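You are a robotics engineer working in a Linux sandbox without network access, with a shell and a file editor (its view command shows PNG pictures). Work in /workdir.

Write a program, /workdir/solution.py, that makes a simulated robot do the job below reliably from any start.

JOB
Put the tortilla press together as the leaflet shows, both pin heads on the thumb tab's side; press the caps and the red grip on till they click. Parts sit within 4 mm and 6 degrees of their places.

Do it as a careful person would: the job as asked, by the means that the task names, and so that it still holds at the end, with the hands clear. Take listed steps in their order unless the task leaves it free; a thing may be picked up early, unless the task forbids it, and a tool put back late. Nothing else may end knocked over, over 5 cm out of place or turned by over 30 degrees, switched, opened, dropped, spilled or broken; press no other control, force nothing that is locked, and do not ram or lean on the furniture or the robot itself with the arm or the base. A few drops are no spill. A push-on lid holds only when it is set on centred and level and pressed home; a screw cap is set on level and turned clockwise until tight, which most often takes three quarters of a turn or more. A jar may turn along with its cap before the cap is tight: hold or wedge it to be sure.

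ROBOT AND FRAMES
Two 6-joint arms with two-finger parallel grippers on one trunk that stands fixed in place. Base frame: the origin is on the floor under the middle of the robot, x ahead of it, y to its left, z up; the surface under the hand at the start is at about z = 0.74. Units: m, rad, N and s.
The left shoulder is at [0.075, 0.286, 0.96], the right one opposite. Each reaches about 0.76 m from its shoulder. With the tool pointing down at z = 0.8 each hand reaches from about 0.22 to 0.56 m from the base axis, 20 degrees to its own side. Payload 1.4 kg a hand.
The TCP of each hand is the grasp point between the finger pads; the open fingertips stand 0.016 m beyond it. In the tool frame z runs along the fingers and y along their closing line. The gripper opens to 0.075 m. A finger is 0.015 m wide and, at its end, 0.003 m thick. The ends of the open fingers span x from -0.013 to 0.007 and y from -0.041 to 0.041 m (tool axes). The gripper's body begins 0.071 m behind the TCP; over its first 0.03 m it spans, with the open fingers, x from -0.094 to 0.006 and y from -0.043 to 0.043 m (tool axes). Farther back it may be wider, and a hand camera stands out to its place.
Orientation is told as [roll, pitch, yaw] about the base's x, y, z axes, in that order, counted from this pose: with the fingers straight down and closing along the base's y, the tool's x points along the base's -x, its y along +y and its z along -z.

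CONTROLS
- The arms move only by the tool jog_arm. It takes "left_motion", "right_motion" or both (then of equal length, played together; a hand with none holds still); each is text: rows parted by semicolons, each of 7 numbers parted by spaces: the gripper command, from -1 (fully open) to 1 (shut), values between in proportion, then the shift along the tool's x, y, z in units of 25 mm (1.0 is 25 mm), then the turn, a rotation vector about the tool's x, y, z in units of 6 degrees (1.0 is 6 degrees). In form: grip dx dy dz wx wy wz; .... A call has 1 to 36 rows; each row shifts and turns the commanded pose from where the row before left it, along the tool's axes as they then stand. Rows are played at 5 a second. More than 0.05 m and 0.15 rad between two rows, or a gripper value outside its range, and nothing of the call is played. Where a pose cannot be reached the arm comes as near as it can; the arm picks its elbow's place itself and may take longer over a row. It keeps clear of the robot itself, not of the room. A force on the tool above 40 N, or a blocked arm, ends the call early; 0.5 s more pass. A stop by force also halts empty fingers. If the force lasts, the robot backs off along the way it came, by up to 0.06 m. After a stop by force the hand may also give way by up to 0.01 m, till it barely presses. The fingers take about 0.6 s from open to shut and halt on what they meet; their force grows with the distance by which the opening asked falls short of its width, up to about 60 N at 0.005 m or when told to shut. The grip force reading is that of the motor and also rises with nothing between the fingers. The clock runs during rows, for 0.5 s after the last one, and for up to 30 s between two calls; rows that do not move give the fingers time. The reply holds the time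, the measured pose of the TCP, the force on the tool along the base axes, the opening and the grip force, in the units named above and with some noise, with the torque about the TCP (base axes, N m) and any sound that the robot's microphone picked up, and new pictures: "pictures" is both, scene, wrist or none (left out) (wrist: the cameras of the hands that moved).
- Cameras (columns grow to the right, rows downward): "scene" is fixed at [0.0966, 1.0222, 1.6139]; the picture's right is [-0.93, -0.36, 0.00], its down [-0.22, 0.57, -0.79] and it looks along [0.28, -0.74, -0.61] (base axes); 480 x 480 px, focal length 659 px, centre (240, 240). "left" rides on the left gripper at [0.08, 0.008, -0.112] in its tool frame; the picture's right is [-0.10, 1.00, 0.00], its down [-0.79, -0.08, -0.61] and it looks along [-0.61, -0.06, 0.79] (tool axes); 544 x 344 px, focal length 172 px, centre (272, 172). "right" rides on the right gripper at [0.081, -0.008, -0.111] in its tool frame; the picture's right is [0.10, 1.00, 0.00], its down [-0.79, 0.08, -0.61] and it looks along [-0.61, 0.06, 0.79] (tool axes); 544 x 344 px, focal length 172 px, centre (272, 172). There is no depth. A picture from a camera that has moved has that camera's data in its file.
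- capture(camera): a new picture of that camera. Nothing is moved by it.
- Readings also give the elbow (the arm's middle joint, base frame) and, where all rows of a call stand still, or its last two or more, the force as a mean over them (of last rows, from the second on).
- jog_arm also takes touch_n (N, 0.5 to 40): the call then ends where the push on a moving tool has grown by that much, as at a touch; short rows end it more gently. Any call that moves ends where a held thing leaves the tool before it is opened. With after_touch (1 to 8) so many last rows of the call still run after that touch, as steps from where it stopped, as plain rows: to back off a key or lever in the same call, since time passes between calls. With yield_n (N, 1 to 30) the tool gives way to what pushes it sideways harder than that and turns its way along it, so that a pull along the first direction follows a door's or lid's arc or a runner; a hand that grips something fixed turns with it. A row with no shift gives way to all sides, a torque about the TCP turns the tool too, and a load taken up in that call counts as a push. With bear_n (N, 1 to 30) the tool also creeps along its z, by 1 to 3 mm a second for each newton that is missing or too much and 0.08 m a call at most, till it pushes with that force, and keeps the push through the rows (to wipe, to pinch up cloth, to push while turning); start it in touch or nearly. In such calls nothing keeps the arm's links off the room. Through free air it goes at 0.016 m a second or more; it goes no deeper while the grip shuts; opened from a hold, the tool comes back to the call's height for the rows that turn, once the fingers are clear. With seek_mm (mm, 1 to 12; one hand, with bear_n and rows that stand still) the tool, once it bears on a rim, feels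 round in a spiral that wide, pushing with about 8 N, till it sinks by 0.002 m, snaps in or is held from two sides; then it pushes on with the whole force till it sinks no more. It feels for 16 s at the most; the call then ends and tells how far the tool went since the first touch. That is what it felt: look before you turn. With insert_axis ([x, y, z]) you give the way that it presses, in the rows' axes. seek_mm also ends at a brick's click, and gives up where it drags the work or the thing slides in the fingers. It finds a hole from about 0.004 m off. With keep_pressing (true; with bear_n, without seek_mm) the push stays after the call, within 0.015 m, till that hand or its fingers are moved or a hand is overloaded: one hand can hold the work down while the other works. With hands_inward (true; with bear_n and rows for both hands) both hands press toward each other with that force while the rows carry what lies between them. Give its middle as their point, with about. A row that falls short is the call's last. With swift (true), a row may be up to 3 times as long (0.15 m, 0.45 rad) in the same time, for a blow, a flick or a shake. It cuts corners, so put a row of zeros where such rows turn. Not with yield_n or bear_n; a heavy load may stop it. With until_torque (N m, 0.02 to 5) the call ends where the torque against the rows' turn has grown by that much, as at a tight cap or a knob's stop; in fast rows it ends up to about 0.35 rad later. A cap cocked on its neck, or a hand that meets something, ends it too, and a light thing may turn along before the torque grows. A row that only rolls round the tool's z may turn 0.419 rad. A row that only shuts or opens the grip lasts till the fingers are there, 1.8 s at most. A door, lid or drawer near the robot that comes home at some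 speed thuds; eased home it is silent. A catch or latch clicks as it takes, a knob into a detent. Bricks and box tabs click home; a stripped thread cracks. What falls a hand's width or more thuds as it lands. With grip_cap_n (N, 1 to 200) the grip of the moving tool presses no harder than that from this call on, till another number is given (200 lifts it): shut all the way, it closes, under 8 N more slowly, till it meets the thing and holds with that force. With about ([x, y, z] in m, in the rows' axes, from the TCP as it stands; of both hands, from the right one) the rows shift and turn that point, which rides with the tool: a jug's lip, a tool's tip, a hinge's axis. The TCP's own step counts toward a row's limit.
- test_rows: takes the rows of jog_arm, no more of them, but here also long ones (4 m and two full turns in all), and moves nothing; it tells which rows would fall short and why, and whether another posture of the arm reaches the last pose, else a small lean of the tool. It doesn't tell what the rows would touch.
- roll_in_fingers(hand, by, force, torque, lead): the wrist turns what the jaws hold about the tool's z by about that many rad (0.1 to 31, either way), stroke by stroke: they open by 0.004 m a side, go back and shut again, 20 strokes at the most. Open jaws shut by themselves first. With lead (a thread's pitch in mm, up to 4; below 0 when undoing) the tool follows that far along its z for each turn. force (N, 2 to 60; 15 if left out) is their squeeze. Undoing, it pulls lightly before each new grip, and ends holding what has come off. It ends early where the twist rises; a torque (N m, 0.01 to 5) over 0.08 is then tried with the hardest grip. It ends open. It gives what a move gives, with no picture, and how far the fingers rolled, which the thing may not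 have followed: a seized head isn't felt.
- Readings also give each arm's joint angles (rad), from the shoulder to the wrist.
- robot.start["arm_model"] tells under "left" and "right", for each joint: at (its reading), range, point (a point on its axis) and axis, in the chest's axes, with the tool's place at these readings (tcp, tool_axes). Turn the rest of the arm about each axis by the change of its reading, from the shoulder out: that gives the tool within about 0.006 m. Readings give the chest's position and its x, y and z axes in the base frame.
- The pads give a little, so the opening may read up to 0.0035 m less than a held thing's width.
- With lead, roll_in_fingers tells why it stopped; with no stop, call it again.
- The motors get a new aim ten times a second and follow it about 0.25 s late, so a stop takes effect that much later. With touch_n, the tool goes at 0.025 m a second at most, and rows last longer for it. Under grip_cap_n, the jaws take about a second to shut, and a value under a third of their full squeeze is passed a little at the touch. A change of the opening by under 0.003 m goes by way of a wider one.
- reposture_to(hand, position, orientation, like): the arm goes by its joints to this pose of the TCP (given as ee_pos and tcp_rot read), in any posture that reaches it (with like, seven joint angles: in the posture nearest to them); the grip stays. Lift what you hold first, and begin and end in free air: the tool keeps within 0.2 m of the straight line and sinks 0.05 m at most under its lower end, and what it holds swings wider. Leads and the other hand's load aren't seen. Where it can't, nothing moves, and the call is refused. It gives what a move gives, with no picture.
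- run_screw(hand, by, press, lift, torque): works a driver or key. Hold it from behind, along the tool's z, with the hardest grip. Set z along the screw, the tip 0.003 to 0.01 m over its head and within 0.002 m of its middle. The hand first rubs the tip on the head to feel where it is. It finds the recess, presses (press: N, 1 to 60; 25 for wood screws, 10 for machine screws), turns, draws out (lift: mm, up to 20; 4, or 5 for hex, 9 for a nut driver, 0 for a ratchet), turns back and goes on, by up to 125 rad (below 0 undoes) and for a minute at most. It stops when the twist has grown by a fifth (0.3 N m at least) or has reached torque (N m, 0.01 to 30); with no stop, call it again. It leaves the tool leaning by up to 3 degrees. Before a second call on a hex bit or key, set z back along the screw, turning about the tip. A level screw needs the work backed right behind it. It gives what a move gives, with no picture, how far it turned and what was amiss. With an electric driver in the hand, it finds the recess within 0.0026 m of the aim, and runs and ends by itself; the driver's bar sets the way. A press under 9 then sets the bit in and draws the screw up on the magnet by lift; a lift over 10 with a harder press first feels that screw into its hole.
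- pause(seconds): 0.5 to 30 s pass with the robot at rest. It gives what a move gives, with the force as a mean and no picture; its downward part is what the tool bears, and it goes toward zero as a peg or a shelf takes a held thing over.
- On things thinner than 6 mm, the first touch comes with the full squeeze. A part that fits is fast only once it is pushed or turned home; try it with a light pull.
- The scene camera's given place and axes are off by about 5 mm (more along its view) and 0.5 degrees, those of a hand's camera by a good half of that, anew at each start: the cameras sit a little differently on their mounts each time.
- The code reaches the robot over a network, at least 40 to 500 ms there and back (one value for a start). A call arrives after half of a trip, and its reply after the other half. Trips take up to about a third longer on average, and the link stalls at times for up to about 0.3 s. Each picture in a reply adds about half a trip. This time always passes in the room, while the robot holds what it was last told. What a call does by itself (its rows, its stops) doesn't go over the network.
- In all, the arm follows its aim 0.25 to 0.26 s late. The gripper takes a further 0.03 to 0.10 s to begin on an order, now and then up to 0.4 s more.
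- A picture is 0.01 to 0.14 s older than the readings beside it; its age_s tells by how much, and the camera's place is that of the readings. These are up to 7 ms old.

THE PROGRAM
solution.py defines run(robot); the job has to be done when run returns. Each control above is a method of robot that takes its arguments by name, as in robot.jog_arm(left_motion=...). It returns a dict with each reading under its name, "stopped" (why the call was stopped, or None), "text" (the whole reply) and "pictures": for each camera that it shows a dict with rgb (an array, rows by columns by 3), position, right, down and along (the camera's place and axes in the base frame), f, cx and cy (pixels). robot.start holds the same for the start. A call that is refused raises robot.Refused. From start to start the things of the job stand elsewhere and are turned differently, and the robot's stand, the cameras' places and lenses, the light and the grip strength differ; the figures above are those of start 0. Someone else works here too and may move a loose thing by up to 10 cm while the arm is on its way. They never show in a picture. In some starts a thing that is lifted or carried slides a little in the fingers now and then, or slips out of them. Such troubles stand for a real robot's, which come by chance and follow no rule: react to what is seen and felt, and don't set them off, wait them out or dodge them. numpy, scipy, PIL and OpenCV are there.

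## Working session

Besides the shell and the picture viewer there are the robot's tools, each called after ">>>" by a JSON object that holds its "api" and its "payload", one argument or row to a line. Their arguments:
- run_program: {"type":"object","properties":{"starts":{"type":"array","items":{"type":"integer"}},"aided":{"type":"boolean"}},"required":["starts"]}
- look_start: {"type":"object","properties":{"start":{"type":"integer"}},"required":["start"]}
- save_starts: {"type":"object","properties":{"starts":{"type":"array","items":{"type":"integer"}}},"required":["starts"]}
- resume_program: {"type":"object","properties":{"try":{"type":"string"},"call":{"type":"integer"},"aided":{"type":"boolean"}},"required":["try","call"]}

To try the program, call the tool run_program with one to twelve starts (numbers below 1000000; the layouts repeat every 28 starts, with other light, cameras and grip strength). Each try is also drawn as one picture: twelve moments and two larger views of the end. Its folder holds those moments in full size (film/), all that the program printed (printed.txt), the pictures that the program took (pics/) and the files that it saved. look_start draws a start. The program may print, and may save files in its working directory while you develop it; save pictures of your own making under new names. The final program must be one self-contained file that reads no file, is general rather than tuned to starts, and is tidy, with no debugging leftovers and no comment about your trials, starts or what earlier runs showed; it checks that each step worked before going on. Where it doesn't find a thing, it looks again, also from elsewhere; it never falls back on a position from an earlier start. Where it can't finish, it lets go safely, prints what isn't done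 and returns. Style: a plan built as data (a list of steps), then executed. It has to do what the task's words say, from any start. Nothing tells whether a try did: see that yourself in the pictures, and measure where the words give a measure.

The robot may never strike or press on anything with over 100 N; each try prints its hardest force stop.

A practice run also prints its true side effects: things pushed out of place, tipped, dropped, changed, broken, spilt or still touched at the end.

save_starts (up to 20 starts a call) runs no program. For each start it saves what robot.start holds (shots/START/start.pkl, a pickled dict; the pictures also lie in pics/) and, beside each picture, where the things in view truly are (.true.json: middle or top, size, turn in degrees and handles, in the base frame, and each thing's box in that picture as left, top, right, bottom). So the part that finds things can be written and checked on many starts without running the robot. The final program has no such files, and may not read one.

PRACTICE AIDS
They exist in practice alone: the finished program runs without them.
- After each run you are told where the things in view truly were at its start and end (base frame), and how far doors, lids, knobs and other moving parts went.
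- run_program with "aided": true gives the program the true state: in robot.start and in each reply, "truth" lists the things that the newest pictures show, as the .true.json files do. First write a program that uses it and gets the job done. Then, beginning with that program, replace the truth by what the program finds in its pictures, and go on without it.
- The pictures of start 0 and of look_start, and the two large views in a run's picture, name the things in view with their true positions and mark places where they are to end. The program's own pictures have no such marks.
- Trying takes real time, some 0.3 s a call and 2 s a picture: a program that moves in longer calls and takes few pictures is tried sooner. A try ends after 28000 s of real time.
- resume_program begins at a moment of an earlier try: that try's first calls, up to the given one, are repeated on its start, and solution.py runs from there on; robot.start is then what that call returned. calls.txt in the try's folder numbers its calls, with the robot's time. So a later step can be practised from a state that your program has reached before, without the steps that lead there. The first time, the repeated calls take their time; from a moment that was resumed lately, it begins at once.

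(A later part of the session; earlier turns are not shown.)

```bash
cd /workdir && wc -l src/*.py && cat src/p3_arm.py
```

```text
  276 src/p1_shapes.py
  482 src/p2_vision.py
  370 src/p3_arm.py
  654 src/p4_job.py
   43 src/p5_run.py
 1825 total


# ---------------------------------------------------------------- arms

class Arm:
    """One arm: its kinematics, its newest readings and the joint angles that it was last told."""

    JOINTS = [0, 1, 3, 4, 5, 6]
    BACKLASH = np.array([2.5, 0.8, 0, 0, 1, 1]) * 0.001  # how far each link may trail its motor
    PLAY = np.array([4.5, 20, 12, 9.5, 11, 9.5]) * 0.001 + BACKLASH  # how far it trails its aim, with friction
    STIFFNESS = np.array([80, 80, 80, 16, 11, 10.0])  # N m per rad
    ELBOW = 2  # a nearly straight arm swings far from its readings unless this joint moves slowly

    def __init__(self, start, hand):
        model, chest = start["arm_model"][hand], np.array(start["chest position"])
        self.zero, limits, points, axes = (np.array(model[key])[self.JOINTS] for key in ("at", "range", "point", "axis"))
        self.hand, self.points, self.axes = hand, points + chest, axes / norm(axes)[:, None]
        self.low, self.high = limits[:, 0] + [0.1, 0.1, 0.5, 0.06, 0.1, 0.06], limits[:, 1] - 0.06
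        self.tool = pose(model["tcp"] + chest, Rotation.from_matrix(np.transpose(model["tool_axes"])).as_matrix())
        self.motors, self.slack = self.zero, np.zeros(6)
        self.read(start)
        self.tool_in_camera = inv(Picture(hand, start["pictures"][hand]).given_pose) @ self.reading
        self.aim, self.aim_known, self.lead, self.grip = self.q.copy(), False, np.zeros(6), -1.0
        self.weight, self.weight_point = 0.0, np.zeros(3)

    def read(self, reply):
        value = {key[len(self.hand) + 1:]: reply[key] for key in reply if key.startswith(self.hand + "_")}
        self.reading = shift(*value["ee_pos"]) @ tool_turn(*value["tcp_rot"])
        motors = np.array(value["joint angles"])[self.JOINTS]
        self.slack = (self.slack + self.motors - motors).clip(-self.BACKLASH, self.BACKLASH)
        self.motors, self.q, self.gap = motors, motors + self.slack, value["finger_gap"]

    def forward(self, q):
        """The tool's pose, and its twist (in its own axes) for a turn of each joint."""
        T, screws = np.eye(4), []
        for point, axis, R in zip(self.points, self.axes, turn(self.axes * (q - self.zero)[:, None])):
            direction = T[:3, :3] @ axis
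            screws.append(np.r_[np.cross(apply(T, point), direction), direction])
            T = T @ pose(point - R @ point, R)
        T = T @ self.tool
        return T, adjoint(inv(T)) @ np.transpose(screws)

    def inverse(self, goal, q=None, offsets=0.0):
        """The joint readings for a pose, or None where it is out of reach. Offsets are what the readings lack."""
        q, weight = self.zero if q is None else q, np.array([1, 1, 1, 0.2, 0.2, 0.2])
        low, high = np.minimum(self.low, self.q - 0.02), np.maximum(self.high, self.q + 0.02)
        for _ in range(40):
            T, J = self.forward(q + offsets)
            error, J = twist_of(inv(T) @ goal) * weight, J * weight[:, None]
            if norm(error) < 0.02 * MM:
                return q
            step = J.T @ np.linalg.solve(J @ J.T + 2e-5 * np.eye(6), error)
            q = np.clip(q + step * min(1, 0.4 / np.abs(step).max()), low, high)
        return None

    def stretch(self):
        """How far (mm) the aim leads the tool."""
        return norm(self.forward(self.aim)[0][:3, 3] - self.forward(self.q)[0][:3, 3]) / MM

    def give(self, force, point):
        """How far the aims must lead the joints for a force (in the room's axes) at a point of the tool."""
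        T, J = self.forward(self.q)
        force = T[:3, :3].T @ force
        return J.T @ np.r_[force, np.cross(point, force)] / self.STIFFNESS

    def aims_along(self, path, push=0.0, share=1.0):
        """Aims that make the joints follow a path: where one turns back, its aim crosses the friction's play.

        They stay so near to the path that a hand that is held up presses with little more than `push` N.
        """
        aims, first, borne = [], self.lead, self.give(self.weight * UP, self.weight_point)
        room = 1.8 * self.PLAY + 0.006 + push * norm(self.forward(self.q)[1][:3].T) / self.STIFFNESS + 0.4 * np.abs(borne)
        for before, q in zip([self.q, *path], path):
            self.lead = (self.lead + (q - before) / 0.0008).clip(-1, 1)
            aims.append(q + (self.aim - self.q + share * (self.lead - first) * self.PLAY).clip(borne - room, borne + room))
        return aims

    def in_short_steps(self, aims):
        """The aims, with more put between those that lie too far apart for one row."""
        short = []
        for a, b in zip([self.aim, *aims], aims):
            way = twist_of(inv(self.forward(a)[0]) @ self.forward(b)[0])
            pace = 0.01 + 0.4 * max(0, min(a[self.ELBOW], b[self.ELBOW]) - 35 * DEG) ** 2
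            count = int(max(norm(way[:3]) / 0.042, norm(way[3:]) / 0.13, abs(b - a)[self.ELBOW] / pace)) + 1
            short += [a + (b - a) * (k + 1) / count for k in range(count)]
        return short

    def rows(self, aims):
        poses = [self.forward(q)[0] for q in (self.aim, *aims)]
        steps = [twist_of(inv(a) @ b) / np.repeat([25 * MM, 6 * DEG], 3) for a, b in zip(poses, poses[1:])]
        return ";".join(" ".join("%.4f" % v for v in (self.grip, *step)) for step in steps)


# What a hand holds: the part, the fingers' gap, and the part's pose in the tool's frame when it was taken.
Hold = namedtuple("Hold", "name gap pose")


class Rig:
    """The robot and what it knows: moves to true poses, grips and looks."""

    SAFE_HEIGHT = TABLE + 0.14
    LEASH = 70  # mm; an aim that leads the tool by more may be drawn in by the robot without a word
    BEAM = np.array([0.163, 0.855])  # x and z of the front top edge of the beam that carries the shoulders

    def __init__(self, robot, things):
        self.robot, self.world, self.clicks = robot, World(things), 0
        self.arms = {hand: Arm(robot.start, hand) for hand in HANDS}
        self.held, self.mounts = {}, {hand: [] for hand in HANDS}
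        self.take(robot.start)
        for hand in HANDS:
            self.world.trust_position(hand)
            self.calibrate(Picture(hand, robot.start["pictures"][hand]))

    def take(self, reply):
        for hand, arm in self.arms.items():
            arm.read(reply)
            self.moved(hand)
        self.listen(reply)
        return reply

    def listen(self, reply):
        self.clicks += any("heard" in line and ("snap" in line or "click" in line) for line in reply["text"].splitlines())

    def moved(self, hand):
        arm = self.arms[hand]
        joint_map = arm.forward(arm.q)[1]
        self.world.hand_moved(hand, arm.reading @ twist(joint_map @ arm.slack), joint_map, arm.gap)

    # ---- seeing

    def calibrate(self, picture):
        mount = true_mount(picture, self.arms[picture.camera].gap)
        if mount is not None:
            nominal = nominal_mount(picture.camera)
            self.mounts[picture.camera].append(twist_of(inv(nominal) @ mount))
            self.world.mount[picture.camera] = nominal @ twist(np.median(self.mounts[picture.camera], 0))

    def picture(self, hand):
        reply = self.robot.capture(camera=hand)
        self.listen(reply)
        picture = Picture(hand, reply["pictures"][hand])
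        self.arms[hand].reading = picture.given_pose @ self.arms[hand].tool_in_camera
        self.moved(hand)
        return picture

    def look(self, hands, *names):
        """Takes a picture with each of the hands; each of the things has to show in one of them, unless it is hidden."""
        missing = self.world.observe([self.picture(hand) for hand in hands], names)
        if missing:
            raise NotSeen(missing[0])
        for hand, hold in self.held.items():
            slide = twist_of(self.world.pose(hold.name, hand) @ inv(hold.pose))
            if norm(slide[:3]) > 20 * MM or norm(slide[3:]) > 15 * DEG:
                raise Askew(hold.name)

    # ---- moving

    def joints_for(self, hand, goal, q=None):
        """The joint angles at which the hand is expected to be truly at a pose, or None."""
        arm, world = self.arms[hand], self.world
        offsets = world.x[world.frames[hand + " joints"].slot]
        here = arm.forward(arm.q + offsets)[0]
        rest = twist_of(inv(here) @ world.pose(hand)) * fading(here, goal)
        return arm.inverse(goal @ inv(twist(rest)), q, offsets)

    def can_stand(self, hand, goal, bend=55):
        """Whether the hand reaches a pose with its elbow bent by so many degrees and its camera clear of the beam."""
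        camera, q = (goal @ self.world.mount[hand])[[0, 2], 3], self.joints_for(hand, goal)
        return norm((camera - self.BEAM).clip(0)) > 36 * MM and q is not None and q[Arm.ELBOW] > bend * DEG

    def reach(self, hand, goal, q=None):
        q = self.joints_for(hand, goal, q)
        if q is None:
            raise Trouble(f"the {hand} hand does not reach there")
        return q

    def reposture(self, hand, goal):
        """A move by the joints through free air, after which the robot's aim is known exactly."""
        arm, q = self.arms[hand], self.reach(hand, goal)
        T = arm.forward(q)[0]
        orientation = Rotation.from_matrix((T @ inv(FINGERS_DOWN))[:3, :3]).as_euler("xyz")
        lead = ((q - arm.q) / 0.05).clip(-1, 1)
        self.take(self.robot.reposture_to(hand=hand, position=T[:3, 3].tolist(), orientation=orientation.tolist(),
                                          like=np.insert(q, 2, 0).tolist()))
        arm.aim, arm.lead, arm.aim_known = q, lead, True
        self.play(hand, [q] * 2)

    def play(self, hand, aims):
        """Sends aims to the robot as rows, and checks that they were played and that nothing was lost."""
        arm = self.arms[hand]
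        aims = arm.in_short_steps(aims)
        for k in range(0, len(aims), 36):
            reply = self.take(self.robot.jog_arm(**{hand + "_motion": arm.rows(aims[k:k + 36])}, pictures="none"))
            arm.aim, cut_short = aims[k:k + 36][-1], reply["stopped"] or "out of reach" in reply["text"]
            arm.aim_known &= not cut_short and arm.stretch() < self.LEASH
            if reply["stopped"]:
                for either in self.arms.values():
                    either.aim, either.lead, either.aim_known = either.motors, np.zeros(6), False
            elif cut_short:
                arm.aim = arm.q + arm.lead * arm.PLAY
            for holder, hold in self.held.items():
                if self.arms[holder].gap < hold.gap - 4 * MM:
                    raise Slipped(holder, hold.name)
            if "meet the other arm" in reply["text"]:
                raise Crowded(hand)
            if cut_short:
                raise Trouble(f"the {hand} hand was held back on its way")

    def ease(self, hand, aim, shares=(0.5, 0.85, 1, 1)):
        start = self.arms[hand].aim
        self.play(hand, [start + (aim - start) * share for share in shares])

    def line(self, hand, start, goal, q, step):
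        """Joint angles along a straight way between two true poses, beginning near q."""
        way, path = twist_of(inv(start) @ goal), []
        count = int(max(norm(way[:3]) / (step * MM), norm(way[3:]) / min(0.09, 6 * step * MM))) + 1
        for k in range(count):
            q = self.reach(hand, between(start, goal, (k + 1) / count), q)
            path.append(q)
        return path

    def glide(self, hand, goal, step=12, push=0.0):
        """A straight move to a true pose, by `step` mm a row."""
        arm = self.arms[hand]
        path = self.line(hand, self.world.pose(hand), goal, arm.q, step)
        self.play(hand, arm.aims_along(path + path[-1:], push))

    def above(self, hand, T):
        """The pose over this one at the safe height, drawn towards the shoulder where the arm would be too straight."""
        inward = (self.arms[hand].points[0] - T[:3, 3]) * [1, 1, 0]
        for rise in np.arange(self.SAFE_HEIGHT - T[2, 3], 0, -0.02):
            for way in np.arange(0, 0.6 * rise, 0.008):
                top = shift(*way * inward / norm(inward) + rise * UP) @ T
                if self.can_stand(hand, top, 50):
                    return top
        return T

    def rise(self, hand):
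        """Lifts a hand to the safe height, where an aim that is in doubt is set anew."""
        self.glide(hand, self.above(hand, self.world.pose(hand)))
        if not self.arms[hand].aim_known:
            self.reposture(hand, self.world.pose(hand))

    def travel(self, hand, goal):
        """A long move: straight up, across by the joints, straight down."""
        arm, here, step = self.arms[hand], self.world.pose(hand), 18 if hand in self.held else 26
        first, last = self.above(hand, here), self.above(hand, goal)
        path, end = self.line(hand, here, first, arm.q, step), self.reach(hand, last)
        start = path[-1]
        floor = min(arm.forward(q)[0][2, 3] for q in (start, end))
        count = int(max(norm(last[:3, 3] - first[:3, 3]) / (step * MM), np.abs(end - start).max() / 0.09)) + 1
        for k in range(1, count + 1):
            q = start + (end - start) * k / count
            T = arm.forward(q)[0]
            raised = arm.inverse(shift(z=max(0, floor - T[2, 3])) @ T, q)
            path.append(q if raised is None else raised)
        path += self.line(hand, last, goal, end, 15)
        self.play(hand, arm.aims_along(path + path[-1:]))

    def miss(self, hand, goal, point=(0, 0, 0)):
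        """How far (mm) a point of the tool is from where it should be; a degree counts as 0.7 mm."""
        T = self.world.pose(hand)
        return norm(np.r_[apply(T, point) - apply(goal, point), 0.04 * turn_of(T[:3, :3] @ goal[:3, :3].T)]) / MM

    def trim(self, hand, goal, tolerance, point=(0, 0, 0), nudges=7):
        """Nudges the hand until it rests at a pose."""
        arm = self.arms[hand]
        for k in range(nudges):
            if self.miss(hand, goal, point) < tolerance * (1 + 0.1 * k):
                break
            before = arm.q
            self.ease(hand, arm.aims_along([before + 0.9 * (self.reach(hand, goal, before) - before)], share=0.7)[0])
            arm.lead = arm.lead * np.where(np.abs(arm.q - before) < 0.0015, 0.8, 1)

    def steer(self, hand, goal, look, tolerance, point=(0, 0, 0), step=8, rounds=3):
        """Moves and looks in turn until the hand is seen at goal(); gives the miss that is left (mm)."""
        if self.miss(hand, goal()) > 6:
            self.glide(hand, goal(), step)
            look()
        for k in range(rounds):
            if self.miss(hand, goal(), point) < tolerance * (1 + 0.2 * k):
                break
            self.trim(hand, goal(), 0.8 * tolerance, point)
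            look()
        if self.miss(hand, goal(), point) > 12:
            self.arms[hand].aim_known = False
            raise Trouble(f"the {hand} hand does not get where it is sent")
        return self.miss(hand, goal(), point)

    def way_on(self, hand, line, point):
        """How many mm a point of the tool is from the end of line(way)."""
        a, b = apply(line(0), point), apply(line(1), point)
        return (apply(self.world.pose(hand), point) - a) @ (b - a) / MM ** 2

    def shove(self, hand, goal, force, point, bias=0.0):
        """Aims at a pose near by, past the joints' friction and with a force to spare."""
        arm = self.arms[hand]
        q = self.reach(hand, goal, arm.q)
        arm.lead = ((q - arm.q) / 0.002).clip(-1, 1)
        self.ease(hand, q + arm.lead * arm.PLAY + bias + arm.give(force, point), (0.3, 0.6, 0.85, 1, 1))

    def enter(self, hand, line, point, mouth, look):
        """Steers the hand along line(way) past a bore's mouth, which is met where `mouth` mm are left.

        On a rim it stops steering and pushes, so that the chamfer can lead. If that fails, it draws back
        and tries a spot beside it.
        """
        arm, axis = self.arms[hand], (line(0) - line(1))[:3, 3] / MM
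        for spot in range(5):
            aside = shift(*turn(axis * 2.4 * (spot - 1)) @ UP * 0.8 * np.sqrt(spot) * MM)
            bias, stalls = np.zeros(6), 0
            if spot:
                self.glide(hand, aside @ line(mouth + 7), step=3)
                look()
            for k in range(24):
                way = self.way_on(hand, line, point)
                if way < mouth - 4:
                    return
                on_rim = way < mouth + 2.5
                if stalls > 6:
                    break
                if on_rim and stalls > 2:
                    bias = 0.6 * bias
                elif k:
                    bias = (bias + 0.6 * (self.reach(hand, aside @ line(way), arm.q) - arm.q)).clip(-arm.PLAY, arm.PLAY)
                self.shove(hand, aside @ line(way - 2.5), 0.55 * stalls * axis, point, bias)
                if k % 2:
                    look()
                if way - self.way_on(hand, line, point) < 0.6:
                    stalls += 1
                elif not on_rim:
                    stalls = 0

    def feed(self, hand, line, point, end, look):
        """Pushes the hand along line(way) till `end` mm are left, harder and with a wiggle where it sticks."""
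        axis, force, stalls = (line(0) - line(1))[:3, 3] / MM, 0.0, 0
        for k in range(60):
            way = self.way_on(hand, line, point)
            if way < end + 0.5 or stalls > (10 if way > end + 2.5 else 1):
                break
            step = min(8, way - end + 0.5)
            self.shove(hand, line(way - step), force * (axis + 0.5 * (stalls > 1) * turn(axis * 2.4 * stalls) @ UP), point)
            if k % 2 or force > 3:
                look()
            if way - self.way_on(hand, line, point) < 0.25 * step:
                stalls, force = stalls + 1, min(force + 1.2, 7)
            else:
                stalls, force = 0, 0.7 * force
        look()

    def lean(self, hand, force, point):
        """Makes the hand push harder by a force (in the room's axes) at a point of the tool."""
        arm = self.arms[hand]
        self.ease(hand, arm.aim + arm.give(force, point), (0.25, 0.5, 0.75, 1, 1))

    def relax(self, *hands):
        """Takes all push off hands where they stand; two that push against each other yield by turns."""
        for share in (1 / 3, 1 / 2, 1) if len(hands) > 1 else (1,):
            for hand in hands:
                arm = self.arms[hand]
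                self.ease(hand, arm.aim + share * (arm.q - arm.aim), (0.2, 0.4, 0.6, 0.8, 1, 1))
        for hand in hands:
            arm = self.arms[hand]
            arm.aim, arm.lead, arm.weight = arm.aim if arm.aim_known else arm.q, np.zeros(6), 0.0

    def open_to(self, hand, gap):
        """Sets the fingers' opening (mm); zero shuts them."""
        arm = self.arms[hand]
        arm.grip = 1 - 2 * gap / 75
        self.play(hand, [arm.aim] * 4)
```

```bash
cd /workdir && cat src/p2_vision.py
```

```text
# ---------------------------------------------------------------- pictures

class Picture:
    """One camera picture with the edge and colour maps that the fits read."""

    def __init__(self, camera, data):
        self.camera, self.rgb, self.f = camera, data["rgb"], data["f"]
        self.centre = np.array([data["cx"], data["cy"]]) - 0.5
        self.size = np.array(self.rgb.shape[1::-1])
        axes = Rotation.from_matrix(np.c_[data["right"], data["down"], data["along"]]).as_matrix()
        self.given_pose = pose(data["position"], axes)
        self.smooth = cv2.GaussianBlur(self.rgb.astype(np.float32), (0, 0), 0.5)
        self.maps = {}

    def project(self, points):
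        return points[..., :2] / np.maximum(points[..., 2:], 1e-3) * self.f + self.centre

    def shows(self, points):
        at = self.project(points)
        return (points[..., 2] > 0.02) & (at > 3).all(-1) & (at < self.size - 4).all(-1)

    def cell(self, at):
        """Row and column of the pixels nearest to these places."""
        at = np.clip(np.rint(at).astype(int), 0, self.size - 1)
        return at[..., 1], at[..., 0]

    def edgelets(self, points, spans):
        """Place, normal and length in the picture of short edge pieces given in the camera's frame."""
        at = self.project(points)
        run = self.project(points + spans) - at
        length = norm(run) + 1e-9
        return at, np.c_[-run[:, 1], run[:, 0]] / length[:, None], np.minimum(length, 5)

    def edge_map(self, spread):
        """For each of twelve directions, how near (within `spread` pixels) an edge of it lies."""
        if not self.maps.get(0):
            log = cv2.GaussianBlur(np.log(self.smooth + 20), (0, 0), 0.7)
            gx, gy = cv2.Sobel(log, -1, 1, 0, scale=1 / 8), cv2.Sobel(log, -1, 0, 1, scale=1 / 8)
            a, b = (gx * gx - gy * gy).mean(2), 2 * (gx * gy).mean(2)
            angle, steep = 0.5 * np.arctan2(b, a), np.sqrt(np.hypot(a, b))
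            X, Y = np.meshgrid(*(np.arange(n, dtype=np.float32) for n in self.size))
            near = {k: cv2.remap(steep, X + k * np.cos(angle), Y + k * np.sin(angle), cv2.INTER_LINEAR) for k in (-2, -1, 1, 2)}
            peak = (steep - np.minimum(near[2], near[-2])).clip(0) * (steep >= np.maximum(near[1], near[-1]))
            edge = peak ** 2 / (peak ** 2 + 0.012 ** 2)
            self.maps[0] = [(edge * np.exp(-(np.sin(angle - k * np.pi / 12) / 0.27) ** 2)).astype(np.float32) for k in range(12)]
        if spread not in self.maps:
            disc = cv2.getStructuringElement(cv2.MORPH_ELLIPSE, (2 * spread + 1,) * 2)
            self.maps[spread] = np.array([cv2.GaussianBlur(cv2.dilate(m, disc), (0, 0), 0.8 * spread) for m in self.maps[0]])
        return self.maps[spread]

    def edge_score(self, at, normals, spread):
        direction = np.rint(np.arctan2(normals[:, 1], normals[:, 0]) * 12 / np.pi).astype(int) % 12
        return self.edge_map(spread)[(direction, *self.cell(at))].mean(-1)

    def colour_map(self, colour):
        if colour not in self.maps:
            pixels = self.smooth[::4, ::4].reshape(-1, 3) + 1
            pale = pixels[(pixels.min(1) > 0.55 * pixels.max(1)) & (pixels.sum(1) > np.median(pixels.sum(1)))]
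            white = np.median(pale, 0) if len(pale) > 50 else np.full(3, 190.0)
            r, g, b = np.moveaxis((self.smooth + 2) / white, 2, 0)
            yellow = cv2.GaussianBlur((2 * g - r - b) / (r + g + b + 0.3), (0, 0), 0.8).clip(0, 0.25)
            around = cv2.medianBlur((1000 * yellow).astype(np.uint8), 51).clip(25, 70) / 1000
            shares = {"red": (g < 0.55 * r) & (b > 0.7 * g) & (r > 0.25), "black": (r < 0.42) & (g < 0.42) & (b > 0.65 * r),
                      "brass": ((yellow - around - 0.015) / 0.04).clip(0, 1)}
            self.maps.update({name: cv2.dilate(share.astype(np.float32), np.ones((3, 3))) for name, share in shares.items()})
        return self.maps[colour]

    def nearest_edges(self, at, normals, tolerance):
        """How far along its normal each place lies from the likeliest edge, and how clear that edge is."""
        s = np.arange(-3 * tolerance - 1.5, 3 * tolerance + 1.6, 0.5)
        profile = 0
        for k in (-1, 0, 1):
            q = (at + k * normals[:, ::-1] * [1, -1])[:, None] + normals[:, None] * s[:, None]
            profile = profile + cv2.remap(self.smooth, q.astype(np.float32), None, cv2.INTER_CUBIC,
                                          borderMode=cv2.BORDER_REPLICATE) / 3
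        steep = np.sqrt((((profile[:, 2:] - profile[:, :-2]) / (profile.mean(1, keepdims=True) + 20)) ** 2).mean(2))
        a, b, c = steep[:, :-2], steep[:, 1:-1], steep[:, 2:]
        is_peak = (b > a) & (b >= c)
        offset = np.where(is_peak, s[2:-2] + 0.25 * (a - c) / np.minimum(a - 2 * b + c, -1e-9), 0)
        clear = is_peak * b ** 2 / (b ** 2 + 0.02 ** 2)
        merit = clear * (b / steep.max(1, keepdims=True).clip(1e-6)) ** 0.7 * np.exp(-0.5 * (offset / (1.5 * tolerance)) ** 2)
        best = np.arange(len(at)), merit.argmax(1)
        return offset[best], clear[best]

    def motion(self, A, points):
        """How the pictures of a thing's points move with a twist of the thing; A is its pose in the camera."""
        seen = apply(A, points)
        rate = np.zeros((len(points), 2, 3))
        rate[:, 0, 0] = rate[:, 1, 1] = 1
        rate[:, :, 2] = -seen[:, :2] / seen[:, 2:]
        rate = (rate * (self.f / seen[:, 2])[:, None, None]) @ A[:3, :3]
        return np.concatenate([rate, np.cross(points[:, None], rate)], 2)

    def edge_equations(self, A, points, spans, tolerance):
        """Normal equations for the twist that lays a thing's edges on the picture's, and the share that matches."""
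        seen = apply(A, points)
        at, normals, length = self.edgelets(seen, spans @ A[:3, :3].T)
        blur = np.hypot(0.75, 0.35 * MM * self.f / seen[:, 2].clip(0.04))
        offset, clear = self.nearest_edges(at, normals, tolerance * np.median(blur) / 0.8)
        J = np.einsum("ni,nij->nj", normals, self.motion(A, points))
        weight = 0.3 * length * clear / blur ** 2 / (1 + (offset / (blur * tolerance)) ** 2) ** 2
        match = np.average(clear * np.exp(-0.5 * (offset / blur) ** 2), weights=length)
        return J.T @ (J * weight[:, None]), J.T @ (weight * offset), match


def nominal_mount(hand):
    vector = {"left": [-0.4965, -0.5476, 1.602], "right": [-0.5334, -0.484, 1.4157]}[hand]
    return pose([0.08, 0.008 * SIDE[hand], -0.1113], turn(vector))


def true_mount(picture, gap):
    """The camera's pose in the tool's frame, from the outline of the fingers; None if it does not show."""
    points, spans = [], []
    for outline in (FINGER_BACK, FINGER_FRONT):
        for side in (-1, 1):
            P = finger_points(outline, side, gap)
            for a, b in zip(P, P[1:]):
                points += [a + (b - a) * t for t in (0.1, 0.3, 0.5, 0.7, 0.9)]
                spans += [(b - a) / 5] * 5
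    points, spans, nominal = np.array(points), np.array(spans), inv(nominal_mount(picture.camera))
    at, normals, _ = picture.edgelets(apply(nominal, points), spans @ nominal[:3, :3].T)
    grid = np.stack(np.meshgrid(*[np.arange(-8, 9) * MM] * 3), -1).reshape(-1, 3)
    score = picture.edge_score(at + np.einsum("nij,gj->gni", picture.motion(nominal, points)[:, :, :3], grid), normals, 1)
    x = np.r_[grid[np.argmax(score - (norm(grid) / 0.03) ** 2)], 0, 0, 0]
    prior = np.diag(1 / np.array([3 * MM] * 3 + [0.2 * DEG] * 3) ** 2)
    for tolerance in (1.5, 1, 1, 1):
        H, b, match = picture.edge_equations(nominal @ twist(x), points, spans, tolerance)
        x += np.linalg.solve(H + prior, b - prior @ x)
    return inv(nominal @ twist(x)) if match > 0.7 else None


# ---------------------------------------------------------------- what is known of the world

def spread_of(x, y, z, roll, pitch, yaw):
    """The root of a pose's covariance, from deviations in mm and degrees."""
    return np.diag([x * MM, y * MM, z * MM, roll * DEG, pitch * DEG, yaw * DEG])


def fading(A, B):
    """The share of a hand's own pose error that stays the same from one pose to another."""
    way = twist_of(inv(A) @ B)
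    return np.exp(-(norm(way[:3]) / 0.35) ** 2 - (norm(way[3:]) / 1.2) ** 2)


# Where a thing is looked for: within a way and a turn of a pose.
Scope = namedtuple("Scope", "pose way turn")


class Frame:
    """A pose, given in its parent's frame, with six places in the filter's state for its error."""

    def __init__(self, index, shape=None):
        self.slot, self.shape = slice(6 * index, 6 * index + 6), shape
        self.local, self.parent, self.known, self.freedom = np.eye(4), None, False, np.zeros((6, 6))


class World:
    """A Kalman filter over the poses of the things, the hands and the joints' offsets."""

    FIT_SPREAD = spread_of(0.15, 0.15, 0.15, 0.1, 0.1, 0.1)
    HAND_SPREAD = spread_of(4, 4, 4, 0.9, 0.9, 0.9)
    GOOD_MATCH = 0.45

    def __init__(self, things):
        names = [*HANDS, *(hand + " joints" for hand in HANDS), *things]
        self.frames = {name: Frame(i, SHAPES[things[name]] if name in things else None) for i, name in enumerate(names)}
        self.things = list(things)
        self.x, self.P = np.zeros(6 * len(names)), np.zeros((6 * len(names),) * 2)
        self.mount = {hand: nominal_mount(hand) for hand in HANDS}
        self.joint_map, self.gripper, self.last_seen, self.usual = {}, {}, {}, {}
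        self.rng = np.random.default_rng(0)
        for hand in HANDS:
            self.loosen(hand, self.HAND_SPREAD)
            self.loosen(hand + " joints", np.diag([0.7, 2, 3, 3.5, 1.5, 1.7]) * DEG)

    def loosen(self, name, spread):
        slot = self.frames[name].slot
        self.P[slot, slot] += spread @ spread.T

    def put(self, name, T, spread, parent=None):
        """Sets a thing's pose (given in the room) anew; the spread also tells how it may move there later."""
        frame = self.frames[name]
        frame.local, frame.parent, frame.known = inv(self.pose(parent)) @ T if parent else T, parent, True
        self.x[frame.slot] = self.P[frame.slot] = self.P[:, frame.slot] = 0
        frame.freedom = spread
        self.loosen(name, spread)

    def knows(self, name):
        frame = self.frames[name]
        return frame.known and (frame.parent not in self.things or self.knows(frame.parent))

    def middle(self, name):
        return apply(self.pose(name), self.frames[name].shape.middle)

    def hand_moved(self, hand, reading, joint_map, gap):
        self.frames[hand].local, self.joint_map[hand], self.gripper[hand] = reading, joint_map, hand_solids(gap)
        self.last_seen.setdefault(hand, reading)

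    def catch_up(self):
        """The part of a hand's error that joint offsets do not explain fades with the way that it has gone."""
        for hand in HANDS:
            frame, before = self.frames[hand], self.last_seen[hand]
            keep, play = fading(before, frame.local), min(1.0, norm(before[:3, 3] - frame.local[:3, 3]) / 0.001)
            self.x[frame.slot] *= keep
            self.P[frame.slot] *= keep
            self.P[:, frame.slot] *= keep
            self.loosen(hand, self.HAND_SPREAD * np.sqrt(1 - keep ** 2 + 0.15 * play ** 2))
            self.last_seen[hand] = frame.local

    def error(self, name):
        frame = self.frames[name]
        if name not in HANDS:
            return self.x[frame.slot]
        offsets = self.x[self.frames[name + " joints"].slot]
        return self.x[frame.slot] * fading(self.last_seen[name], frame.local) + self.joint_map[name] @ offsets

    def pose(self, name, within=None):
        frame = self.frames[name]
        T = frame.local @ twist(self.error(name))
        T = self.pose(frame.parent) @ T if frame.parent else T
        return inv(self.pose(within)) @ T if within else T

    def camera(self, hand):
        return self.pose(hand) @ self.mount[hand]

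    def sway(self, name):
        """How a frame's pose moves with the state, as a twist in the room's axes."""
        frame, A = self.frames[name], adjoint(self.pose(name))
        J = self.sway(frame.parent) if frame.parent else np.zeros((6, len(self.x)))
        J[:, frame.slot] += A
        if name in HANDS:
            J[:, self.frames[name + " joints"].slot] += A @ self.joint_map[name]
        return J

    def relative_sway(self, name, other):
        return adjoint(inv(self.pose(name))) @ (self.sway(name) - self.sway(other))

    def assume(self, rate, error, deviation):
        """Takes as measured that a figure, which moves with the state at this rate, is zero."""
        gain = self.P @ rate / (rate @ self.P @ rate + deviation ** 2)
        self.x, self.P = self.x - gain * error, self.P - np.outer(gain, rate @ self.P)

    def trust_position(self, hand):
        """The joints' offsets turn a hand by degrees, but leave its TCP near to where it is read."""
        for row in self.joint_map[hand][:3]:
            rate = np.zeros(len(self.x))
            rate[self.frames[hand + " joints"].slot] = row
            self.assume(rate, rate @ self.x, 7 * MM)

    def solids(self):
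        hands = [(hand, self.gripper[hand]) for hand in HANDS]
        return hands + [(name, self.frames[name].shape.solids) for name in self.things if self.knows(name)]

    def unhidden(self, picture, name, points, inner=False):
        """Which of a thing's points nothing known hides from the camera; the thing itself does not hide inner ones."""
        camera, T = self.camera(picture.camera), self.pose(name)
        i = np.flatnonzero(picture.shows(apply(inv(camera) @ T, points)))
        for other, solids in self.solids():
            if not (inner and other == name):
                into = inv(self.pose(other))
                i = i[~hidden_by(solids, apply(into, camera[:3, 3]), apply(into @ T, points[i]))]
        return i

    def in_view(self, picture, name):
        """The edge points of a thing that the camera sees, and their spans."""
        shape = self.frames[name].shape
        i = shape.edges_facing(apply(inv(self.pose(name)), self.camera(picture.camera)[:3, 3]))
        i = i[self.unhidden(picture, name, shape.points[i])]
        return shape.points[i], shape.spans[i]

    def _views(self, picture, names):
        """For each thing of which enough is in view: its edge points, their spans and their length in pixels."""
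        views = {}
        for name in names:
            points, spans = self.in_view(picture, name)
            A = inv(self.camera(picture.camera)) @ self.pose(name)
            length = picture.edgelets(apply(A, points), spans @ A[:3, :3].T)[2]
            if length.sum() > 16:
                views[name] = points, spans, length
        return views

    def _rough_fit(self, picture, names, prior_state):
        """Searches the few directions of the state that move the edges most, from coarse to fine."""
        views = self._views(picture, names)
        if not views:
            return
        values, vectors = np.linalg.eigh(self.P)
        root = vectors * np.sqrt(values.clip(0))
        share = min(1.0, 220 / sum(len(points) for points, _, _ in views.values()))
        parts = []
        for name, (points, spans, length) in views.items():
            i = self.rng.choice(len(points), max(6, int(share * len(points))), p=length / length.sum())
            A = inv(self.camera(picture.camera)) @ self.pose(name)
            parts.append((*picture.edgelets(apply(A, points[i]), spans[i] @ A[:3, :3].T)[:2],
                          picture.motion(A, points[i]) @ self.relative_sway(name, picture.camera)))
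        at, normals, motion = map(np.concatenate, zip(*parts))
        _, size, modes = np.linalg.svd((motion @ root).reshape(2 * len(at), -1) / np.sqrt(len(at)), full_matrices=False)
        if size[0] < 0.8:
            return
        size, modes = size[:8].clip(1e-3), root @ modes[:8].T
        at, motion = at + motion @ (prior_state - self.x), (motion @ modes).reshape(2 * len(at), -1)
        tries = self.rng.normal(size=(3000 if size[0] > 4 else 600, len(size))) * 1.2
        for spread in [s for s in (8, 8, 5, 5, 3, 3, 2, 2, 1, 1, 1) if s <= max(1, 0.6 * size[0])]:
            score = picture.edge_score(at + (tries @ motion.T).reshape(len(tries), -1, 2), normals, spread)
            best = tries[np.argsort(0.004 * (tries ** 2).sum(1) - score)[:50]]
            a, b, c = best[self.rng.integers(0, 50, (3, 800))]
            tries = np.r_[best, a + 0.5 * (b - c) + self.rng.normal(size=a.shape) * np.minimum(0.4 * spread / size, 0.3)]
        self.x = prior_state + modes @ best[0]

    def _fine_fit(self, pictures, names, prior_state, tolerances):
        """The iterated Kalman update; gives the matching share of each thing's edges in each picture, and the covariance."""
        views, matches, gain = [], {}, self.P
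        for k, tolerance in enumerate(tolerances):
            if k in (0, 2):
                views = [(picture, *view) for picture in pictures for view in self._views(picture, names[picture]).items()]
            information, pull, matches = np.zeros_like(self.P), np.zeros_like(self.x), {}
            for picture, name, (points, spans, _) in views:
                A = inv(self.camera(picture.camera)) @ self.pose(name)
                H, b, matches[picture, name] = picture.edge_equations(A, points, spans, tolerance)
                J = self.relative_sway(name, picture.camera)
                soften = J.T @ np.linalg.inv(np.eye(6) + H @ self.FIT_SPREAD ** 2)
                information += soften @ H @ J
                pull += soften @ b
            gain = np.linalg.solve(np.eye(len(self.x)) + self.P @ information, self.P)
            self.x = prior_state + gain @ (pull + information @ (self.x - prior_state))
        return matches, (gain + gain.T) / 2

    def _fit_one(self, picture, names):
        """Updates the state from those of the things that match a picture; gives the match of each in view."""
        prior_state, result = self.x.copy(), {}
        while names:
            for _ in range(2):
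                self._rough_fit(picture, names, prior_state)
            matches, P = self._fine_fit([picture], {picture: names}, prior_state, (2, 1.4, 1, 1))
            result.update(matches)
            if matches and min(matches.values()) >= self.GOOD_MATCH:
                self.P = P
                break
            self.x = prior_state.copy()
            names = [key[1] for key in matches if key != min(matches, key=matches.get)]
        return result

    def fit(self, pictures, names):
        """Fits things to pictures that were taken together, one after the other and then all at once."""
        self.catch_up()
        prior_state, prior_spread, result = self.x.copy(), self.P.copy(), {}
        for picture in pictures:
            result.update(self._fit_one(picture, [name for name in names if self.knows(name)]))
        if len(pictures) > 1:
            good = {picture: [name for name in names if result.get((picture, name), 0) >= self.GOOD_MATCH] for picture in pictures}
            self.P = prior_spread
            matches, self.P = self._fine_fit(pictures, good, prior_state, (1.2, 1))
            result.update(matches)
        return result

    def company(self, wanted):
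        """These things, the parts that are on them, and the loose things that lie near those of them that are loose."""
        loose = [name for name in self.things if self.frames[name].parent is None and name != "base"]
        return [name for name in self.things if name in wanted or self.frames[name].parent in wanted or name in loose
                and any(norm(self.middle(name) - self.middle(other)) < 0.13 for other in wanted if other in loose)]

    def observe(self, pictures, wanted):
        """Fits things, if need be on the guess that they have moved; gives those that should show but do not."""
        self.catch_up()
        before, best = (self.x.copy(), self.P.copy()), None
        expected = {name for picture in pictures for name, view in self._views(picture, wanted).items() if view[2].sum() > 30}
        for doubt, order in ((0, 1), (1.5, -1), (4, 1)):
            self.x, self.P = before[0].copy(), before[1].copy()
            for name in wanted:
                self.loosen(name, doubt * self.frames[name].freedom)
            fitted = {(picture, name): match * min(1, self.colour_share(picture, name) / 0.3)
                      for (picture, name), match in self.fit(pictures[::order], self.company(wanted)).items()}
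            matches = {key: match for key, match in fitted.items() if key[1] in wanted}
            merit = sum(match for match in matches.values() if match >= self.GOOD_MATCH)
            if best is None or merit > best[0] + 0.06:
                best = merit, matches, fitted, self.x, self.P
            if all(match > min(self.usual.get((picture.camera, name), 0.8) - 0.04, 0.8) for (picture, name), match in best[1].items()):
                break
            if doubt and all(match >= self.frames[name].shape.sure for (_, name), match in best[1].items()):
                break
        _, matches, fitted, self.x, self.P = best
        self.usual.update({(picture.camera, name): match for (picture, name), match in matches.items()})
        shown = {name for (_, name), match in fitted.items() if match > np.clip(self.frames[name].shape.sure - 0.1, self.GOOD_MATCH, 0.55)}
        shown |= {self.frames[name].parent for name in shown if not self.frames[name].shape.colour}
        return [name for name in wanted if name in expected - shown]

    def confirm(self, picture, name, T, spread, parent):
        """Tells whether a thing shows near a guessed pose; if so, it is known there from now on."""
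        self.catch_up()
        frame, before = self.frames[name], (self.x.copy(), self.P.copy())
        self.put(name, T, spread, parent)
        self.usual.pop((picture.camera, name), None)
        self.observe([picture], [name])
        frame.known = self.usual.get((picture.camera, name), 0) > frame.shape.sure
        if not frame.known:
            self.x, self.P = before
        return frame.known

    def _is_free(self, name, middles):
        """For places of a thing's middle, whether no other thing of its kind is known to lie there."""
        shape, free = self.frames[name].shape, np.ones(len(middles), bool)
        for other in self.things:
            if other != name and self.knows(other) and self.frames[other].shape is shape:
                free &= norm(middles[:, None] - apply(self.pose(other), shape.probes)).min(1) > 0.016
        return free

    def _candidates(self, picture, name, rest, scope):
        """For each patch of the table below the camera and each yaw: the best match of edges and colour, and its pose."""
        shape, camera = self.frames[name].shape, self.camera(picture.camera)
        into, tile, radius, found = inv(camera), 0.1, 0.23 if shape.colour else 0.3, []
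        for corner in np.stack(np.meshgrid(*[np.arange(-4, 5) * tile] * 2), -1).reshape(-1, 2):
            middle = np.r_[camera[:2, 3] + corner, TABLE + rest[2, 3]]
            if norm(corner - [0.1, 0]) > radius or norm(middle[:2] - scope.pose[:2, 3]) > scope.way:
                continue
            steps = np.arange(-tile / 2, tile / 2, 3 * MM if shape.colour else 4 * MM)
            grid = np.stack(np.meshgrid(steps, steps, [0.0]), -1).reshape(-1, 3)
            grid = grid[picture.shows(apply(into, middle + grid))]
            for hand in HANDS:
                back = inv(self.pose(hand))
                grid = grid[~hidden_by(self.gripper[hand], apply(back, camera[:3, 3]), apply(back, middle + grid))]
            for yaw in heading(scope.pose) + np.arange(-scope.turn, scope.turn, min(8 * DEG, 0.01 / shape.length)):
                T = shift(*middle[:2], TABLE) @ spin(z=yaw) @ rest
                A, offsets, bonus = into @ T, grid, 0
                if shape.colour:
                    probes = apply(A, shape.probes) + (grid @ into[:3, :3].T)[:, None]
                    bonus = picture.colour_map(shape.colour)[picture.cell(picture.project(probes))].mean(1)
                    likely = (bonus > 0.4) & self._is_free(name, grid + apply(T, shape.middle))
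                    offsets, bonus = grid[likely], bonus[likely]
                if len(offsets) == 0:
                    continue
                eye = inv(A)[:3, 3]
                i = self.rng.permutation(shape.edges_facing(eye))[:200]
                i = i[~hidden_by(shape.solids, eye, shape.points[i])]
                points = apply(A, shape.points[i])
                normals = picture.edgelets(points, shape.spans[i] @ A[:3, :3].T)[1]
                at = picture.project(points + (offsets @ into[:3, :3].T)[:, None])
                score = picture.edge_score(at, normals, 2) + 0.5 * bonus
                found.append((score.max(), shift(*offsets[score.argmax()]) @ T))
        return found

    def colour_share(self, picture, name):
        """The share of what is in view of a thing that has its colour."""
        shape, A = self.frames[name].shape, inv(self.camera(picture.camera)) @ self.pose(name)
        probes = shape.probes[self.unhidden(picture, name, shape.probes, inner=True)] if shape.colour else []
        if len(probes) == 0:
            return 1.0
        return picture.colour_map(shape.colour)[picture.cell(picture.project(apply(A, probes)))].mean()

    def _put_as_seen(self, picture, name, T, spread):
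        """Sets a thing's pose so that its place in the picture is known, but not its place in the room."""
        self.put(name, T, spread + spread_of(60, 60, 0, 0, 0, 15))
        motion = picture.motion(inv(self.camera(picture.camera)) @ T, self.frames[name].shape.points[::7]).reshape(-1, 6)
        J = self.relative_sway(name, picture.camera)
        information = J.T @ (motion.T @ motion / len(motion) / 2 ** 2) @ J
        self.P = np.linalg.solve(np.eye(len(self.x)) + self.P @ information, self.P)

    def find(self, picture, name, rests, scope, spread):
        """Searches a picture for a thing that rests at one of these heights and tilts; tells whether it was found."""
        self.catch_up()
        frame, before, tried, results = self.frames[name], (self.x.copy(), self.P.copy()), [], []
        candidates = [item for rest in rests for item in self._candidates(picture, name, rest, scope)]
        for _, T in sorted(candidates, key=lambda item: -item[0]):
            if any(norm(twist_of(inv(T) @ other) * [1, 1, 1, 0.02, 0.05, 0.05]) < 0.02 for other in tried):
                continue
            tried.append(T)
            self._put_as_seen(picture, name, T, spread)
            match, T_fitted = self.fit([picture], [name]).get((picture, name), 0), self.pose(name)
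            whole = len(self.in_view(picture, name)[0]) / len(frame.shape.edges_facing(
                apply(inv(T_fitted), self.camera(picture.camera)[:3, 3])))
            match *= min(1, whole / 0.5) * min(1, self.colour_share(picture, name) / 0.7)
            results.append((match * self._is_free(name, apply(T_fitted, [frame.shape.middle]))[0], T, self.x, self.P))
            self.x, self.P = before[0].copy(), before[1].copy()
            if len(tried) == 3 + 2 * len(rests):
                break
        match, *state = max(results, key=lambda result: result[0], default=[0])
        frame.known, frame.freedom = match > frame.shape.sure, spread
        if frame.known:
            frame.local, self.x, self.P = state
            self.loosen(name, 0.5 * spread)
        return frame.known
```

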